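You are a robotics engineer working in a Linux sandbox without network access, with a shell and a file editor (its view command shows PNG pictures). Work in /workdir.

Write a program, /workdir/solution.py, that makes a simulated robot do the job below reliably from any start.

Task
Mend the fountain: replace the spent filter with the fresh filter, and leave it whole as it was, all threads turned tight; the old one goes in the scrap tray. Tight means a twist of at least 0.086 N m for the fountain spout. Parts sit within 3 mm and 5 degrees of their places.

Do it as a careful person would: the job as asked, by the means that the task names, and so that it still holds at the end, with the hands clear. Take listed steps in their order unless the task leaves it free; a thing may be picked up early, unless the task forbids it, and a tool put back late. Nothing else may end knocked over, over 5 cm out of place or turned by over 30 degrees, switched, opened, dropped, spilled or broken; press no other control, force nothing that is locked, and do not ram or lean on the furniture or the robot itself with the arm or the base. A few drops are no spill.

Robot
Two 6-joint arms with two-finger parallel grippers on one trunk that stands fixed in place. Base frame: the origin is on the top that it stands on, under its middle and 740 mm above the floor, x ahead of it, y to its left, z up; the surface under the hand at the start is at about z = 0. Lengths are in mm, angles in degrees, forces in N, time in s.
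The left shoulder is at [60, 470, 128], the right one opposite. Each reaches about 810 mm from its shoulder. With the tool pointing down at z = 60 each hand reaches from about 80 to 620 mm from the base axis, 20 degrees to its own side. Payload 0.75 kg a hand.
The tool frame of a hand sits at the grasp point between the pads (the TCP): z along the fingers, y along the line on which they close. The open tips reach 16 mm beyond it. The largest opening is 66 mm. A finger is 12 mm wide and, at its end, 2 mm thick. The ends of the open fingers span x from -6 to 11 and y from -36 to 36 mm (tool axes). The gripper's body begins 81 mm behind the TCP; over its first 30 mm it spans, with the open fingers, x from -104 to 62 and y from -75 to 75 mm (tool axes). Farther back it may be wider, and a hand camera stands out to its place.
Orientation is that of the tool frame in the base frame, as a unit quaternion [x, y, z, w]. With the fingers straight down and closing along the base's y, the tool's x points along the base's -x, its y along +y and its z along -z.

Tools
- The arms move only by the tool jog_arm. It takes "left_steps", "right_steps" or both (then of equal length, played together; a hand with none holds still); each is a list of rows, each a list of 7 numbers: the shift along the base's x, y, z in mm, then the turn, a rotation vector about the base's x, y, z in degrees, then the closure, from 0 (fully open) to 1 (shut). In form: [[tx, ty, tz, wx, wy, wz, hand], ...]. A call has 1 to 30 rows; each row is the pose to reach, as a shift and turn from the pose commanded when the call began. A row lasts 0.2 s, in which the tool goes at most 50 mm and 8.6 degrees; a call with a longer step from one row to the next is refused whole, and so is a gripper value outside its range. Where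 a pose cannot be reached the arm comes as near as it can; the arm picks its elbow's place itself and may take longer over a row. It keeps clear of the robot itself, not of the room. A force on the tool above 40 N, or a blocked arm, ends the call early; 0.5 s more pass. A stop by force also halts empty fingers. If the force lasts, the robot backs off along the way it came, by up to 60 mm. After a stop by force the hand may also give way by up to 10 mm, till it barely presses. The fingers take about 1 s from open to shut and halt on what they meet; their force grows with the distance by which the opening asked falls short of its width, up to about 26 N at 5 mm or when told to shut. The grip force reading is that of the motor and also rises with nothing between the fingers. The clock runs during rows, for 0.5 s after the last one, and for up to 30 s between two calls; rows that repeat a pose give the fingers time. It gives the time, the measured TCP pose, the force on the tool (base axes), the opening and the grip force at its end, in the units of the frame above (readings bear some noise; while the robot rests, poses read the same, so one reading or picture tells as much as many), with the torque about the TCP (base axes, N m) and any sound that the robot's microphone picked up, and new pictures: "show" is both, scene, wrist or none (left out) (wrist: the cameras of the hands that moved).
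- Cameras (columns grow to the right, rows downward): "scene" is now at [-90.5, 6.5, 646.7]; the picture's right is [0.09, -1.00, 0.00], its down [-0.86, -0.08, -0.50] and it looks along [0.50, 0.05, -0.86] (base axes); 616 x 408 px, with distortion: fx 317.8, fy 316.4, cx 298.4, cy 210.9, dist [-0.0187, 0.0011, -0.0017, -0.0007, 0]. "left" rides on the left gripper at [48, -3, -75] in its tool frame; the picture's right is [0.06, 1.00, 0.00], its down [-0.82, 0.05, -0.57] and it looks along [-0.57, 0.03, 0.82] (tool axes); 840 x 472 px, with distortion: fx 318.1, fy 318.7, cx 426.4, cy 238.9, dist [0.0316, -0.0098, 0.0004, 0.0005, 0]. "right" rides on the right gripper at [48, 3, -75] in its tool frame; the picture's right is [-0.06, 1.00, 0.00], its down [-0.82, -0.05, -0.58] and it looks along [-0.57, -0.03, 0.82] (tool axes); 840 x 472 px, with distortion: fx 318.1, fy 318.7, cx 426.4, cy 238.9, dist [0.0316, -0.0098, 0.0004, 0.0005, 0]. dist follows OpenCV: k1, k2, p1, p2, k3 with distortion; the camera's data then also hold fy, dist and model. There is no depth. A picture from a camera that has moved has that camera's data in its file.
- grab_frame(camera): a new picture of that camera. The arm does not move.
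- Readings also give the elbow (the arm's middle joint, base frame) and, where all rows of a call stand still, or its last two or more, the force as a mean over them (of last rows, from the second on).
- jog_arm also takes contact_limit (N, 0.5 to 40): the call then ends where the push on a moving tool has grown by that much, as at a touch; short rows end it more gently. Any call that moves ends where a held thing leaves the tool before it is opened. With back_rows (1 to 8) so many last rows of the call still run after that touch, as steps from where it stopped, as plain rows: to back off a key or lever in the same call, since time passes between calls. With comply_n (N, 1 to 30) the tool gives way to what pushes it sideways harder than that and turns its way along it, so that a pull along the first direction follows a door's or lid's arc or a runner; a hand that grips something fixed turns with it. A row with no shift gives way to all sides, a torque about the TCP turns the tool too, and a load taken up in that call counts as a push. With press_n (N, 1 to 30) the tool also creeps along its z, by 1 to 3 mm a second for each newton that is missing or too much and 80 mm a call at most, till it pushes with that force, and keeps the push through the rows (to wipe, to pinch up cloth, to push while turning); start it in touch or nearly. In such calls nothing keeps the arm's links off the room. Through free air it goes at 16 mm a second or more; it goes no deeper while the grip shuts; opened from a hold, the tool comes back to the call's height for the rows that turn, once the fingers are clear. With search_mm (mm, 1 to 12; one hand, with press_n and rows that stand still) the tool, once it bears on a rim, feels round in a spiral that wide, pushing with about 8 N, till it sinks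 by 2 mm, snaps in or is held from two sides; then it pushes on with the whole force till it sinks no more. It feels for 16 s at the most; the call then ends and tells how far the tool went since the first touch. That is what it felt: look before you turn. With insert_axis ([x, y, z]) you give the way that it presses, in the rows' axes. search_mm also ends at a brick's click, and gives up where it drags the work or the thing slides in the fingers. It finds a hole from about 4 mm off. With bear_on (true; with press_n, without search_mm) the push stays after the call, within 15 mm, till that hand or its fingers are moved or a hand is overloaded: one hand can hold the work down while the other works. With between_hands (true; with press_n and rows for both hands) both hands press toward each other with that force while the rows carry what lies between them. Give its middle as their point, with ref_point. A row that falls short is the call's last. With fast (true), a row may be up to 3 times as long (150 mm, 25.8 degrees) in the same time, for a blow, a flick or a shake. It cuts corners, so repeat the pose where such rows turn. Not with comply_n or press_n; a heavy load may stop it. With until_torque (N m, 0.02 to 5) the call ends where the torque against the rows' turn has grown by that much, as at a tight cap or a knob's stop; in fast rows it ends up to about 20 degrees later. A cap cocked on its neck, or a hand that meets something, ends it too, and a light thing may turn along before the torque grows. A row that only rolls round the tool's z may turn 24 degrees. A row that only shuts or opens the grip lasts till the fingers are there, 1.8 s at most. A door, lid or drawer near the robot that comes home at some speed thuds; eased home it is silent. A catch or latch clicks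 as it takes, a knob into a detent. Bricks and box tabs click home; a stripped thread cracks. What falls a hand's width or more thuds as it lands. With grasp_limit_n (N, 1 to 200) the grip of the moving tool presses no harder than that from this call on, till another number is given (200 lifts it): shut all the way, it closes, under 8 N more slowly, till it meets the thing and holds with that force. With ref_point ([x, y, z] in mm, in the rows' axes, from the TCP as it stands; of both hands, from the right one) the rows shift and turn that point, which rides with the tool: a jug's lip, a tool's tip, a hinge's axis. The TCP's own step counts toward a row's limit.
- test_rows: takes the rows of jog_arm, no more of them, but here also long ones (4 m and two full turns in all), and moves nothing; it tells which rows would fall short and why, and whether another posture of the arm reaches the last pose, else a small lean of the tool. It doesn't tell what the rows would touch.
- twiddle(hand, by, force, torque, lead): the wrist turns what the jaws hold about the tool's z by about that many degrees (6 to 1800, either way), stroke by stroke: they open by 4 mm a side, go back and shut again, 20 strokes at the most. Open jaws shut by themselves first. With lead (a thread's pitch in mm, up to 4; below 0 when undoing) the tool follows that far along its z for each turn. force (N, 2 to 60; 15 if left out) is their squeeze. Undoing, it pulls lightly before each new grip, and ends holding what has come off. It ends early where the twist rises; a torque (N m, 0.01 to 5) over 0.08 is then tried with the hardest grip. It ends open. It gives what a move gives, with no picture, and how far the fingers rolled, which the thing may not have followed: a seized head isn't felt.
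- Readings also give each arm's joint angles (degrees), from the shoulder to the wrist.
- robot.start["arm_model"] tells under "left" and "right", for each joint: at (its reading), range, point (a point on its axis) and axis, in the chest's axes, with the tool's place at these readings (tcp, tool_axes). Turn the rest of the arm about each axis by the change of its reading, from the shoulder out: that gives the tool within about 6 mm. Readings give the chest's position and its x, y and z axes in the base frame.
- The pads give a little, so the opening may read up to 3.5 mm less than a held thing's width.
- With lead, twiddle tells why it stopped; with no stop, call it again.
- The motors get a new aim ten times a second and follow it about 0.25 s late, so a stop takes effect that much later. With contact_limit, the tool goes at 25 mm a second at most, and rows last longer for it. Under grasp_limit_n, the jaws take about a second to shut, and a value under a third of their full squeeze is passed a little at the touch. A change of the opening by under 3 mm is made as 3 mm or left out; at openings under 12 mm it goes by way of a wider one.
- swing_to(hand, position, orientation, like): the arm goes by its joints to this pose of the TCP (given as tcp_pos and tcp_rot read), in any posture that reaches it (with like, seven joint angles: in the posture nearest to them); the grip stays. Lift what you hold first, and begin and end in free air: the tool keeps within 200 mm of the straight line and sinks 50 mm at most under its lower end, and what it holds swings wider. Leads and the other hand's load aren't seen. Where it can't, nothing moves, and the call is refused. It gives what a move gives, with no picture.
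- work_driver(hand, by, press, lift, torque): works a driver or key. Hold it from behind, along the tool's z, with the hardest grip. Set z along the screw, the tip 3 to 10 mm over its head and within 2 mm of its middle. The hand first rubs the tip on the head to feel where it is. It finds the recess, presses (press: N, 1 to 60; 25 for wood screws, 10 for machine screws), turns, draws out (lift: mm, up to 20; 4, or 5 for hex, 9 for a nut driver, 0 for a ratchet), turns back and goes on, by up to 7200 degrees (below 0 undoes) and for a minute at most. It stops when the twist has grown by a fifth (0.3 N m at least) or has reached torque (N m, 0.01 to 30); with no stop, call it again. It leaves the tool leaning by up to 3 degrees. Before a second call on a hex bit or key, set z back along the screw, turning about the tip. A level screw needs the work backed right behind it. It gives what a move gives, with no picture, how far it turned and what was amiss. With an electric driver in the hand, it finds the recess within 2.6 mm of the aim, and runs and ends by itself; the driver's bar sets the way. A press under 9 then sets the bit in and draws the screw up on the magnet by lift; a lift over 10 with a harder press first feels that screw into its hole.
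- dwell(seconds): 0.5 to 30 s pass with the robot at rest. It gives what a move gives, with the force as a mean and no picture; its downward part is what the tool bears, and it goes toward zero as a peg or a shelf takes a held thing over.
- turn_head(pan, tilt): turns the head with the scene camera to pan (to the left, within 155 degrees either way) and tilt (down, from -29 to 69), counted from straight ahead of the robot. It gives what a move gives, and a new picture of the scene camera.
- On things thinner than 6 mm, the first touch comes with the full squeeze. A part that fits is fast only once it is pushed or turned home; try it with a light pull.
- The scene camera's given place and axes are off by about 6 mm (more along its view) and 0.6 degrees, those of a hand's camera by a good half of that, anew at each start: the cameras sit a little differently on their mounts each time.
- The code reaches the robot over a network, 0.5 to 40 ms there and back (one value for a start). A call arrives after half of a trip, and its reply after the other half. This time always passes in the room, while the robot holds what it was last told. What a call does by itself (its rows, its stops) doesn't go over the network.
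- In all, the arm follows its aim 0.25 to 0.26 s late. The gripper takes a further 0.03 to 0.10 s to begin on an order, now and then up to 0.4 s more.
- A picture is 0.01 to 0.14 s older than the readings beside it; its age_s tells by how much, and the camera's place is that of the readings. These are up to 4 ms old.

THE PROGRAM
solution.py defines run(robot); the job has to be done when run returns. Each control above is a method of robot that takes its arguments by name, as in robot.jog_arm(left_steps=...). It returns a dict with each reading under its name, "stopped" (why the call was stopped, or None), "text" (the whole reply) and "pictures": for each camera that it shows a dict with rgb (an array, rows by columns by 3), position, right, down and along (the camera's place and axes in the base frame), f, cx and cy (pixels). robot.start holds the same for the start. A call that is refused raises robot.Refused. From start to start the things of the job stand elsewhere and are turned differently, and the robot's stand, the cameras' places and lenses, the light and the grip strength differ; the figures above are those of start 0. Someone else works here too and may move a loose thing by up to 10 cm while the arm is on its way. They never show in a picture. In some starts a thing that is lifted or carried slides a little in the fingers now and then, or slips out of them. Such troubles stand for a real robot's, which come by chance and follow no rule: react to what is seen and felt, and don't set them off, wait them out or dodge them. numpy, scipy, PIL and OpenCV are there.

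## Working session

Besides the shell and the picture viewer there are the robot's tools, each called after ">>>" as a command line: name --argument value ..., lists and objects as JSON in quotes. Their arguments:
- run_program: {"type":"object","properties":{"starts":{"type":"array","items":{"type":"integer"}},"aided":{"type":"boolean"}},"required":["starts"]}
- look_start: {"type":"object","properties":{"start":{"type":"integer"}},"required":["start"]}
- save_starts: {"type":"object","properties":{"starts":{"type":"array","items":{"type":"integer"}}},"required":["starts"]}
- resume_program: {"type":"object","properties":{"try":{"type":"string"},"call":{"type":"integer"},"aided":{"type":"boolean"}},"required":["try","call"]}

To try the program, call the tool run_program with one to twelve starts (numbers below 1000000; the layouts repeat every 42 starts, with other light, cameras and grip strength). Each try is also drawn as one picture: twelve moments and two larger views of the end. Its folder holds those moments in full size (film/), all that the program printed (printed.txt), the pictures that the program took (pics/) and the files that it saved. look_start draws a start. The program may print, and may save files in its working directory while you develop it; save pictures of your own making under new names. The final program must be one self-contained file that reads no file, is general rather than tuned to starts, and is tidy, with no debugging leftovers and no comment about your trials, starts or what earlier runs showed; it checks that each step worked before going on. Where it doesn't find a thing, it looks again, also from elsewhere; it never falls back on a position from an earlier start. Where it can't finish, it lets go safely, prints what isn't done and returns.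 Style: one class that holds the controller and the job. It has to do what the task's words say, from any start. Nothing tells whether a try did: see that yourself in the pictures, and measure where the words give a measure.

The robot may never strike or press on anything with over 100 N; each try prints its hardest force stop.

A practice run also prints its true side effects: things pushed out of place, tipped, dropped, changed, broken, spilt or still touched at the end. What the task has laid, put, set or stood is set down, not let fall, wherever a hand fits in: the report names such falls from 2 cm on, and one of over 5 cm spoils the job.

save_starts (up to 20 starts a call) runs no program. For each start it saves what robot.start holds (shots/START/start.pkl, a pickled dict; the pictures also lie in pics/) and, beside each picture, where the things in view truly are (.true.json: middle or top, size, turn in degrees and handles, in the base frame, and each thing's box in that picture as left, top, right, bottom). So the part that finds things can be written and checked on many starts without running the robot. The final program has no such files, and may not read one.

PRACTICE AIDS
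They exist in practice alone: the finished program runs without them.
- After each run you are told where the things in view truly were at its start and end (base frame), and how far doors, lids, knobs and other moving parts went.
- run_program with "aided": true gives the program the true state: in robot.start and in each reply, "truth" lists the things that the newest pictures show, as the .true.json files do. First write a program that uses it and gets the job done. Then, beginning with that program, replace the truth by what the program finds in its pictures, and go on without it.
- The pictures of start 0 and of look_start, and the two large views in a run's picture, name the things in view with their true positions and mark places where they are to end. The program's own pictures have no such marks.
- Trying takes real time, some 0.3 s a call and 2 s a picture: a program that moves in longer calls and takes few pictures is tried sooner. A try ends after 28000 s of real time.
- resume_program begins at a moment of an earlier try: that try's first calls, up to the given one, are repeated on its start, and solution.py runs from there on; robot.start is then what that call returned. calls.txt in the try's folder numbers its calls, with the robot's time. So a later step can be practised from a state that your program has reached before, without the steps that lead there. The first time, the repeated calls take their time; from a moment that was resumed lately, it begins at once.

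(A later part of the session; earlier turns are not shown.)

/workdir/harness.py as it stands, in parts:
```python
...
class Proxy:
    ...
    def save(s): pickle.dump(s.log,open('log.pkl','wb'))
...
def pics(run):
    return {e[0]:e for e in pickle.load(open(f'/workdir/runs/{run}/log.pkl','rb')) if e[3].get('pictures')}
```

View /workdir/tmp/m.png

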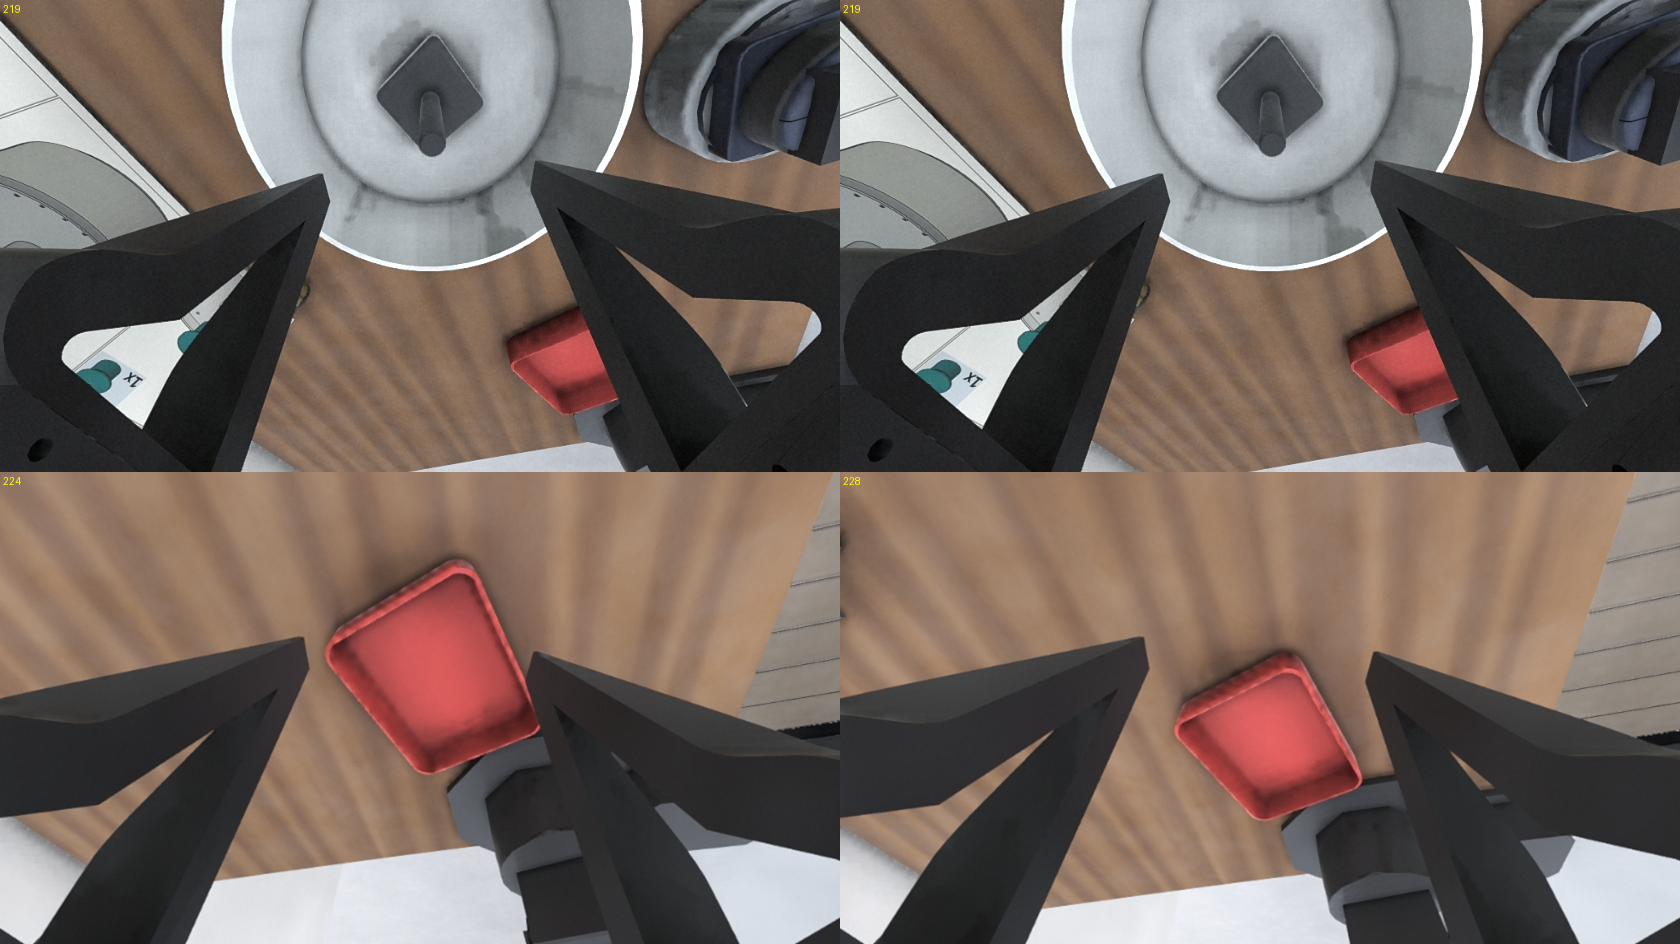

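```bash
cd /workdir && python - <<'EOF'
import harness
from PIL import Image
P=harness.pics('027_start41')
k0=min(k for k in P if 'scene' in P[k][3]['pictures'])
a=Image.fromarray(P[k0][3]['pictures']['scene']['rgb']); b=Image.fromarray(P[226][3]['pictures']['scene']['rgb'])
G=Image.new('RGB',(1232,408+400)); G.paste(a,(0,0)); G.paste(b,(616,0)); G.paste(b.crop((230,90,384,190)).resize((616,400),Image.LANCZOS),(0,408))
P2=harness.pics('025_start21'); G.paste(Image.fromarray(P2[330][3]['pictures']['right']['rgb']).resize((616,346)),(616,408))
G.save('tmp/m.png')
EOF
```

```text
(no output)
```

View /workdir/tmp/m.png

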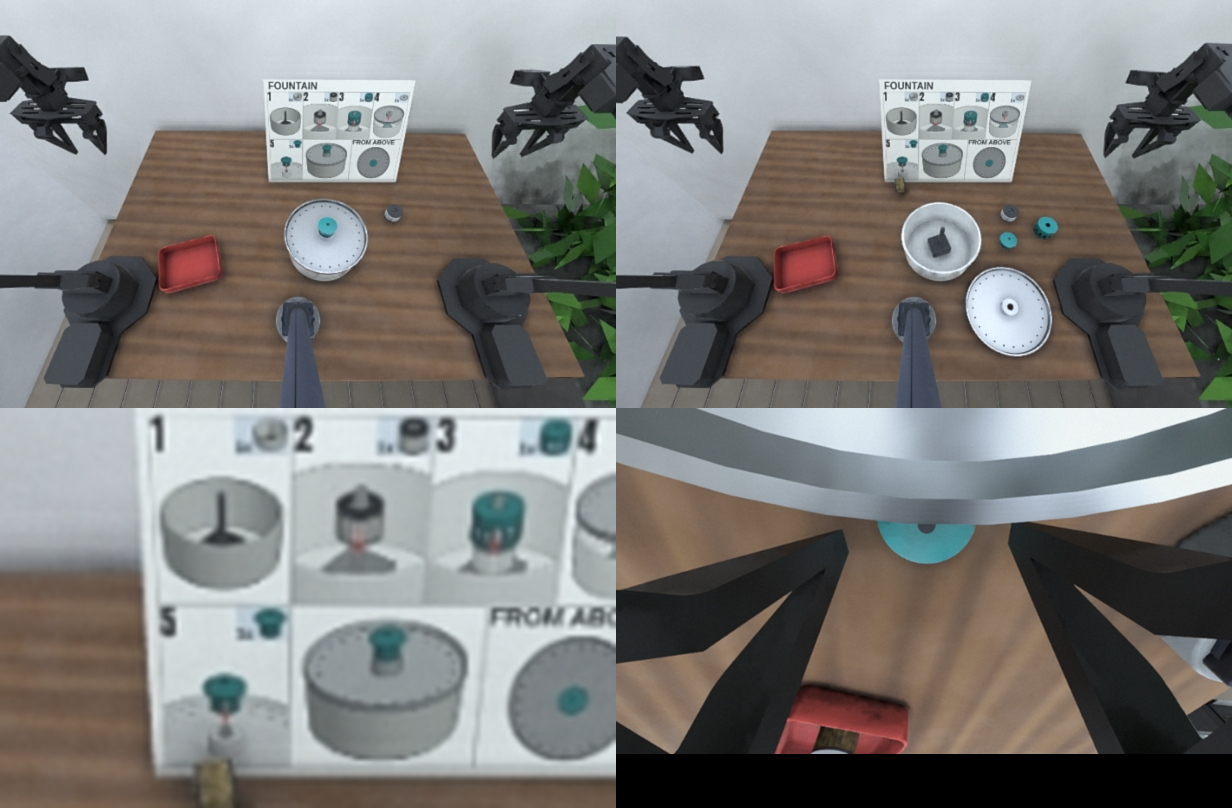

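```bash
cd /workdir && wc -l job.py && sed -n 1,420p job.py
```

```text
1199 job.py
"""Replace the filter of the fountain.

Lengths are in mm, angles in degrees. The joints read a few degrees wrong, so each
arm first calibrates itself on the ring of holes in the drinking dish; from then on
all poses are true poses in the base frame.
"""
from types import SimpleNamespace

import cv2
import numpy as np
from scipy.ndimage import map_coordinates
from scipy.optimize import least_squares
from scipy.spatial.transform import Rotation

SIDE = {"left": 1, "right": -1}
SHOULDER = {hand: np.array([60.0, 470.0 * side, 128.0]) for hand, side in SIDE.items()}
UPPER_ARM = np.array([59.55, 0.0, 300.03])
FOREARM = 300.0
HAND = 199.74
WRIST_REACH = 599.0
JOINT_FRICTION = np.array([0.30, 0.46, 0.42, 0.14, 0.12, 0.28])
JOINT_STIFFNESS = np.radians([43, 265, 227, 10, 37, 10])
FULL_OPENING = 66.0
UP = np.array([0.0, 0.0, 1.0])
UPRIGHT = np.diag([-1.0, 1.0, -1.0])

# Corners of the open hand as it points down: ahead of the TCP, to its left and above it.
HAND_CORNERS = np.array([(ahead, left * side, above) for side in (1, -1) for ahead, left, above in (
    (-3, 38, -16), (-15, 50, 15), (9, 50, 15), (-23, 68, 50), (17, 68, 50), (-30, 75, 81), (30, 75, 81),
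    (65, 22, 81), (104, 22, 81), (-62, 12, 65))], float)
# The robot's own head pole and arm bases as upright cylinders: x, y, radius, top.
ROBOT_BODY = [(0, 0, 55, 90), (0, 0, 28, 700)] + [
    (60, 470 * side, radius, top) for side in (1, -1) for radius, top in ((112, 30), (70, 450))]

HOLE_COUNT, HOLE_RING, HOLE_HEIGHT = 24, 85.0, 91.0
TRAY_SIZE, TRAY_FLOOR, TRAY_RIM = (150.0, 120.0), 4.0, 35.0
THREAD_START, THREAD_TURN, PITCH, STROKE = 118.0, 1080.0, 2.0, 240.0
THREAD_PRESS = 4.0
# Twists in N m: the most that the free thread and the wrist's friction take, and what tightening adds to that.
FREE_TWIST, TIGHT_TWIST = 0.15, 0.18
TRAVEL_HEIGHT = 175.0
PAD_OFFSET = 3.0
GRIP_FORCE = 15.0
CELL = 4.0
TABLE = np.stack(np.meshgrid(np.arange(-60, 760, CELL), np.arange(-680, 680, CELL), 0.0, indexing="ij"), -1)[:, :, 0]
TABLE_MIDDLE = np.array([280.0, 0.0, 0.0])

# Shares of red, green and blue in the mean brightness.
COLOURS = {"wood": (1.24, 0.98, 0.78), "grey": (0.98, 1.0, 1.02), "teal": (0.56, 1.22, 1.24), "red": (1.7, 0.67, 0.63)}

# The round parts. Heights count from a part's foot. "rims" are its circular edges as (radius, height,
# half), where half is the side that shows: 1 toward the camera, -1 away from it, 0 both. "face" is a
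# circle on which it has its colour, "seat" the height of its foot in the whole fountain, "grip" that
# of the TCP over its foot, and "width" the opening of the fingers that hold it.
SPOUT = SimpleNamespace(name="spout", radius=23, height=32, seat=112, grip=29, width=43.5, colour="teal",
                        face=(14, 29), rims=((22.4, 26.8, -1), (23.1, 23.8, 1), (4, 31.5, 0)))
DISH = SimpleNamespace(name="dish", radius=103, height=31, seat=81, grip=34, width=36.5)
CAGE = SimpleNamespace(name="cage", radius=27.5, height=36, seat=40, grip=37, width=53.5, colour="teal",
                       face=(18, 36), rims=((27, 35.4, 0), (8, 35.8, 1)))
SPENT, FRESH = (SimpleNamespace(name=name, radius=23, height=30, seat=40, grip=32, width=44, colour="grey",
                                face=(16, 30), rims=((23, 30, 0), (8, 30, 1)))
                for name in ("spent filter", "fresh filter"))
BASIN = SimpleNamespace(name="basin", radius=100, height=88, colour="grey", face=(5, 110),
                        rims=((98.5, 87.8, -1), (94.3, 87.8, -1), (99.9, 86, 1), (95, 87.5, 1)))
POST = SimpleNamespace(name="post", radius=6, height=123, colour="grey", face=(2, 122), rims=((5.4, 122.5, -1),))
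WHOLE = SimpleNamespace(name="fountain", radius=103, height=144, colour="teal", face=(12, 141),
                        rims=((103, 98.5, -1), (101, 98.5, 1), (23, 138, -1)))
PARTS = (SPOUT, DISH, CAGE, SPENT, FRESH)
STEPS = ((SPOUT, "table"), (DISH, "table"), (CAGE, "table"), (SPENT, "tray"),
         (FRESH, "post"), (CAGE, "post"), (DISH, "post"), (SPOUT, "post"))

HEAD_VIEWS = ((0, 58), (-20, 62), (20, 62), (0, 48), (0, 69))
# Back from the fountain, height and roll of the tool.
CALIBRATION_VIEWS = ((30, 205, 0), (30, 200, 60), (30, 200, -60), (0, 190, 0), (0, 190, 100), (0, 190, -100),
                     (110, 200, -30), (110, 230, 30))
# Where the tool goes to look for a thing: ahead of its last place and to the left.
SEARCH_ROUND = np.array([(0, 0, 0), (-70, 0, 0), (-70, 80, 0), (-70, -80, 0), (60, 60, 0), (60, -60, 0)], float)
DEBUG = print


# ---------------------------------------------------------------- geometry

def turn(vector):
    """Rotation matrix of a rotation vector."""
    return Rotation.from_rotvec(np.array(vector, float), degrees=True).as_matrix()


def turn_vector(matrix):
    return Rotation.from_matrix(matrix).as_rotvec(degrees=True)


def about_z(angle):
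    c, s = np.cos(np.radians(angle)), np.sin(np.radians(angle))
    return np.array([[c, -s, 0], [s, c, 0], [0, 0, 1]])


def about_y(angle):
    c, s = np.cos(np.radians(angle)), np.sin(np.radians(angle))
    return np.array([[c, 0, s], [0, 1, 0], [-s, 0, c]])


def pointing_down(yaw):
    """Tool orientation with the fingers down and the hand camera looking along yaw."""
    return about_z(yaw) @ UPRIGHT


def wrapped(angle, period=360.0):
    return (angle + period / 2) % period - period / 2


def bearing(vector):
    return np.degrees(np.arctan2(vector[1], vector[0]))


def at_height(point, z):
    return np.array([point[0], point[1], z], float)


def tool_pose(hand, joints):
    upper = about_z(joints[0]) @ about_y(joints[1])
    fore = upper @ about_y(joints[2])
    axes = fore @ about_z(joints[3]) @ about_y(joints[4]) @ about_z(joints[5])
    return SHOULDER[hand] + upper @ UPPER_ARM + fore[:, 2] * FOREARM + axes[:, 2] * HAND, axes


def joint_angles(hand, position, axes):
    wrist = position - axes[:, 2] * HAND - SHOULDER[hand]
    length = np.linalg.norm(UPPER_ARM)
    crank = np.arctan2(UPPER_ARM[0], UPPER_ARM[2])
    bend = np.arccos(np.clip((wrist @ wrist - length ** 2 - FOREARM ** 2) / (2 * length * FOREARM), -1, 1))
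    lean = (np.arctan2(np.hypot(wrist[0], wrist[1]), wrist[2])
            - np.arctan2(FOREARM * np.sin(bend), length + FOREARM * np.cos(bend)))
    waist, shoulder, elbow = bearing(wrist), np.degrees(lean - crank), np.degrees(bend + crank)
    rest = (about_z(waist) @ about_y(shoulder + elbow)).T @ axes
    return np.array([waist, shoulder, elbow, bearing(rest[:, 2]),
                     np.degrees(np.arccos(np.clip(rest[2, 2], -1, 1))),
                     bearing([-rest[2, 0], rest[2, 1]])])


def gravity_sag(joints):
    """How far the command of each joint has to lead to hold the arm's own weight."""
    upper = (about_y(joints[1]) @ UPPER_ARM)[0] / 1000
    fore = np.sin(np.radians(joints[1] + joints[2])) * FOREARM / 1000
    tool = np.sin(np.radians(joints[1] + joints[2] + joints[4])) * HAND / 1000
    return -np.array([0, 2.6 * upper + 2.05 * fore + 2 * tool, 1.95 * fore + 2 * tool, 0, 2.3 * tool, 0])


# ---------------------------------------------------------------- cameras

def make_view(picture):
    axes = np.array([picture["right"], picture["down"], picture["along"]], float).T
    return SimpleNamespace(
        rgb=picture["rgb"].astype(np.float32),
        position=np.array(picture["position"], float),
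        axes=Rotation.from_matrix(axes).as_matrix(),
        lens=np.array([[picture["f"], 0, picture["cx"]],
                       [0, picture.get("fy", picture["f"]), picture["cy"]], [0, 0, 1.0]]),
        dist=np.array(picture.get("dist", np.zeros(5)), float))


def moved_view(view, position, axes):
    return SimpleNamespace(**{**vars(view), "position": position, "axes": axes})


def project(view, points):
    local = (np.asarray(points, float) - view.position) @ view.axes
    depth = np.maximum(local[..., 2], 1.0)
    x, y = np.clip(local[..., 0] / depth, -1.9, 1.9), np.clip(local[..., 1] / depth, -1.3, 1.3)
    r2 = x * x + y * y
    k1, k2, p1, p2, _ = view.dist
    gain = 1 + k1 * r2 + k2 * r2 * r2
    return np.stack([(x * gain + 2 * p1 * x * y + p2 * (r2 + 2 * x * x)) * view.lens[0, 0] + view.lens[0, 2],
                     (y * gain + p1 * (r2 + 2 * y * y) + 2 * p2 * x * y) * view.lens[1, 1] + view.lens[1, 2]], -1)


def sight_lines(view, pixels):
    flat = cv2.undistortPoints(np.asarray(pixels, float).reshape(-1, 1, 2), view.lens, view.dist).reshape(-1, 2)
    return np.c_[flat, np.ones(len(flat))] @ view.axes.T


def on_plane(view, pixels, z):
    lines = sight_lines(view, pixels)
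    return view.position + lines * ((z - view.position[2]) / np.minimum(lines[:, 2], -1e-3))[:, None]


def sample(channel, pixels):
    """Values of a one-channel picture, NaN outside it."""
    return map_coordinates(channel, [pixels[..., 1], pixels[..., 0]], order=1, cval=np.nan)


def outline(view, points, tangents):
    """Pixels of points on an edge, and the edge's normals there."""
    pixels = project(view, points)
    along = project(view, points + 0.01 * tangents) - pixels
    along /= np.maximum(np.linalg.norm(along, axis=-1, keepdims=True), 1e-9)
    return pixels, np.stack([-along[..., 1], along[..., 0]], -1)


def find_edges(picture, pixels, normals, window):
    """Where a grey picture rises, or a colour picture changes, most along each normal, and by how much."""
    steps = np.arange(-np.ceil(window) - 1, np.ceil(window) + 1.01, 0.5)
    probes = pixels[:, None] + normals[:, None] * steps[:, None]
    profile = np.stack([sample(channel, probes) for channel in np.moveaxis(np.atleast_3d(picture), 2, 0)], -1)
    rise = np.nan_to_num(profile[:, 4:] - profile[:, :-4])
    rise = rise[..., 0] if picture.ndim == 2 else np.sqrt(np.mean(rise ** 2, axis=-1))
    steps = steps[2:-2]
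    peak = rise.max(1)
    near = abs(steps - steps[rise.argmax(1)][:, None]) < 2.5
    weight = np.clip(rise - 0.4 * peak[:, None], 0, None) * near
    shift = (weight * steps).sum(1) / np.maximum(weight.sum(1), 1e-9)
    return pixels + normals * shift[:, None], peak


# ---------------------------------------------------------------- vision

def fingertip_edges(opening):
    """Points and tangents of the silhouette of both fingertips, in tool axes."""
    points, tangents = [], []
    near, far, outer = (np.array([x, opening / 2 + y, 16.0]) for x, y in ((8.58, -0.06), (-1.49, -0.12), (8.58, 1.18)))
    edges = ((outer + [2.06, 4.24, -10], outer), (near, far), (far, far + [-2.61, 0.7, -8]))
    for side in (1, -1):
        mirror = np.array([1, side, 1])
        for start, end in edges:
            for share in np.linspace(0.15, 0.85, 9):
                points.append((start + (end - start) * share) * mirror)
                tangents.append((end - start) * mirror * side)
    return np.array(points), np.array(tangents)


def camera_by_fingertips(view, opening):
    """Place of a hand camera in tool axes, from a view whose pose is given in tool axes."""
    grey = view.rgb.mean(2)
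    points, tangents = fingertip_edges(opening)
    normals = outline(view, points, tangents)[1]
    smooth = cv2.GaussianBlur(grey, (0, 0), 1.5)
    shifts = np.mgrid[-3:3.1:0.5, -3:3.1:0.5, -8:8.1:1.0].reshape(3, -1).T
    pixels = project(view, points[None] - shifts[:, None])
    rise = np.nan_to_num(sample(smooth, pixels + 2 * normals) - sample(smooth, pixels - 2 * normals))
    shift = shifts[np.minimum(rise, 80).mean(1).argmax()]
    for window in (4, 2):
        edges, peak = find_edges(grey, project(view, points - shift), normals, window)
        good = peak > 20
        if good.mean() < 0.6:
            return None
        fit = least_squares(lambda s: ((project(view, points - s) - edges) * normals).sum(1)[good],
                            shift, loss="cauchy", f_scale=0.5)
        shift = fit.x
    return view.position + shift if np.median(abs(fit.fun)) < 0.5 else None


def dark_spots(view):
    grey = cv2.GaussianBlur(view.rgb.mean(2), (0, 0), 0.7)
    ground = cv2.morphologyEx(grey, cv2.MORPH_CLOSE, cv2.getStructuringElement(cv2.MORPH_ELLIPSE, (25, 25)))
    mask = (grey < 0.75 * ground) & (ground > 60)
    _, _, stats, centres = cv2.connectedComponentsWithStats(mask.astype(np.uint8))
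    x, y, w, h, area = stats.T
    good = ((area > 6) & (area < 450) & (area > 0.5 * w * h) & (np.maximum(w, h) < 2.6 * np.minimum(w, h))
            & (x > 0) & (y > 0) & (x + w < grey.shape[1]) & (y + h < grey.shape[0]))
    return centres[good]


def find_hole_ring(view, guess, spread, tilt=np.eye(3)):
    """Centre and axes of the dish's ring of holes near the guess, or None."""
    spots = dark_spots(view)
    if len(spots) < 6:
        return None
    origin = tilt.T @ (view.position - guess)
    lines = sight_lines(view, spots) @ tilt
    lines = lines[lines[:, 2] < -0.1]
    flat = origin[:2] - lines[:, :2] * (origin[2] / lines[:, 2])[:, None]
    grid = np.mgrid[-spread:spread + 1:2.0, -spread:spread + 1:2.0].reshape(2, -1).T
    distance = np.linalg.norm(flat[None] - grid[:, None], axis=2)
    radii = np.arange(71.0, 101, 2)
    votes = np.array([np.exp(-((distance - radius) / 2.5) ** 2).sum(1) for radius in radii])
    best = None
    for k in np.argsort(-votes.max(1))[:3]:
        cell = votes[k].argmax()
        members = lines[abs(distance[cell] - radii[k]) < 5]
        if len(members) < 6:
            continue

        def in_dish(pose):
            axes = turn([pose[3], pose[4], 0])
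            eye, rays = axes.T @ (origin - pose[:3]), members @ axes
            hits = eye[:2] - rays[:, :2] * (eye[2] / rays[:, 2])[:, None]
            return np.hypot(*hits.T), np.exp(1j * HOLE_COUNT * np.arctan2(hits[:, 1], hits[:, 0]))

        def misfit(pose, weight):
            radius, phase = in_dish(pose)
            common = phase.sum() / abs(phase.sum())
            common = (phase * np.exp(-(np.angle(phase / common) / 0.4) ** 2)).sum()
            return np.r_[radius - HOLE_RING, weight * HOLE_RING / HOLE_COUNT * np.angle(phase / common),
                         0.02 * pose[3:]]

        pose = np.r_[origin + (np.r_[grid[cell], 0] - origin) * HOLE_RING / radii[k], 0, 0]
        for weight, scale in ((0, 1.0), (0.3, 0.7), (1, 0.3)):
            pose = least_squares(misfit, pose, args=(weight,), loss="cauchy", f_scale=scale, max_nfev=40).x
        good = np.hypot(*misfit(pose, 1)[:-2].reshape(2, -1)) < 0.8
        if good.sum() >= 6 and (best is None or good.sum() > best.count):
            phase = np.degrees(np.angle(in_dish(pose)[1][good].sum())) / HOLE_COUNT
            best = SimpleNamespace(centre=guess + tilt @ pose[:3], count=int(good.sum()),
                                   axes=tilt @ turn([pose[3], pose[4], 0]) @ about_z(phase))
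    return best


def shares(rgb):
    return rgb / np.maximum(rgb.mean(-1, keepdims=True), 1.0)


def has_colour(rgb, name):
    distances = np.stack([np.linalg.norm(shares(rgb) - colour, axis=-1) for colour in COLOURS.values()])
    return (distances.argmin(0) == list(COLOURS).index(name)) & (rgb.mean(-1) > 20)


def nearest_pixels(picture, pixels):
    """The picture's values at the pixels, zero outside it."""
    column, row = np.moveaxis(np.rint(pixels).astype(int), -1, 0)
    inside = (column >= 0) & (column < picture.shape[1]) & (row >= 0) & (row < picture.shape[0])
    values = picture[row * inside, column * inside]
    values[~inside] = 0
    return values


def white_balance(view, points, name):
    """Gains that give most of these points the named colour."""
    colours = nearest_pixels(view.rgb, project(view, points)).reshape(-1, 3)
    colours = colours[colours.mean(1) > 0.6 * np.percentile(colours.mean(1), 75)]
    return (COLOURS[name] / np.median(shares(colours), axis=0)).astype(np.float32)


def circle(radius, height, count):
    angles = np.arange(count) * 2 * np.pi / count
    return np.c_[radius * np.cos(angles), radius * np.sin(angles), np.full(count, height)]


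def rim_points(part, eye, spacing):
    """Points and tangents of the part's edges that show from the eye, all in the part's axes."""
    points = []
    for radius, height, half in part.rims:
        ring = circle(radius, height, int(np.clip(2 * np.pi * np.sqrt(23 * radius) / spacing, 8, 160)))
        points.append(ring[half * (ring[:, :2] @ eye[:2] - radius ** 2) >= 0])
    points = np.concatenate(points)
    return points, np.cross(UP, points)


def rough_poses(view, part, foot, axes, spread, lean, grain, among):
    """The few poses on a grid round the guess whose edges and colour match the picture best."""
    scale = view.lens[0, 0] / np.linalg.norm(foot + axes[:, 2] * part.height - view.position)
    sigma = max(0.6 * grain * scale, 0.8)
    smooth = cv2.GaussianBlur(view.rgb, (0, 0), sigma)
    slopes = np.stack(np.gradient(smooth, axis=(1, 0)), -1) * sigma
    tensor = np.einsum("...ci,...cj->...ij", slopes, slopes)
    coloured = has_colour(smooth, part.colour)
    shifts = np.stack(np.meshgrid(*[np.arange(-(half // step), half // step + 1) * step for half, step in
                                    zip(spread, (grain, grain, 2 * grain))]), -1).reshape(-1, 3) @ axes.T
    middle = axes[:, 2] * part.height / 2
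    poses = []
    for pitch in np.arange(-(lean // 6), lean // 6 + 1) * 6:
        leaning = axes @ about_y(pitch)
        feet = foot + middle - leaning[:, 2] * part.height / 2 + shifts
        share = nearest_pixels(coloured, project(view, feet[:, None] + circle(*part.face, 8) @ leaning.T)).mean(1)
        feet, share = feet[share > 0.45], share[share > 0.45]
        if among:
            round_it = project(view, feet[:, None] + circle(part.radius + 25, 0, 12))
            on_wood = nearest_pixels(has_colour(smooth, "wood"), round_it).mean(1) > 0.4
            feet, share = feet[on_wood], share[on_wood]
            free = clearance(feet, among) > 12
            feet, share = feet[free], share[free]
        points, tangents = rim_points(part, leaning.T @ (view.position - foot), 5.0)
        pixels, normals = outline(view, feet[:, None] + points @ leaning.T, tangents @ leaning.T)
        local = nearest_pixels(tensor, pixels)
        across = np.einsum("...i,...ij,...j->...", normals, local, normals).clip(0)
        along = np.sqrt((np.trace(local, axis1=-2, axis2=-1) - across).clip(0))
        score = ((np.sqrt(across) - along).clip(0) / (np.sqrt(across) + along + 8)).mean(1) * np.sqrt(share)
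        for _ in range(min(3, len(score))):
            best = score.argmax()
            poses.append((score[best], feet[best], leaning))
            score = score * (np.linalg.norm(feet - feet[best], axis=1) > 2.5 * grain)
    poses.sort(key=lambda pose: -pose[0])
    return [pose[1:] for pose in poses[:4] if pose[0] > 0.75 * poses[0][0]]


def find_part(view, part, foot, spread, axes=np.eye(3), lean=1.0, least=0.55, among=None):
    """Foot and axes of a round part within the spread (along the axes) of a guess, or None.

    With obstacles to be among, the part has to stand on bare wood and clear of them.
    """
    scale = view.lens[0, 0] / np.linalg.norm(foot + axes[:, 2] * part.height - view.position)
    grain = np.clip(part.radius / 8, 1 / scale, max(2.0, 1 / scale))
    best = None
    for start, leaning in rough_poses(view, part, foot, axes, spread, lean, grain, among):
        points, tangents = rim_points(part, leaning.T @ (view.position - start), 1.5)

        def placed(pose):
            turned = axes @ turn([pose[3], pose[4], 0])
            return pose[:3] + points @ turned.T, tangents @ turned.T

        def gaps(pose):
            return ((project(view, placed(pose)[0]) - edges) * normals).sum(1)[peak > 6]

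        def misfit(pose):
            gap = gaps(pose)
            return np.r_[np.sign(gap) * softness * np.sqrt(np.log1p((gap / softness) ** 2)),
                         (pose[:3] - foot) @ axes[:, 2] / spread[2], pose[3:] / lean]

        pose = np.r_[start, turn_vector(axes.T @ leaning)[:2]]
        for window in (max(1.2 * grain * scale, 2), max(0.5 * grain * scale, 2), 2):
            pixels, normals = outline(view, *placed(pose))
            edges, peak = find_edges(view.rgb, pixels, normals, window)
            softness = max(window / 5, 0.5)
            pose = least_squares(misfit, pose, max_nfev=20).x
        in_view = np.isfinite(sample(view.rgb[..., 0], pixels)).sum()
        match = np.sum(abs(gaps(pose)) < 0.8) / max(in_view, len(points) / 2)
        if match >= least and np.abs(misfit(pose)[-3:]).max() < 4:
            least = match
            best = SimpleNamespace(foot=pose[:3], axes=axes @ turn([pose[3], pose[4], 0]), match=match)
    return best


def find_dish(view, foot, spread, axes=np.eye(3)):
```

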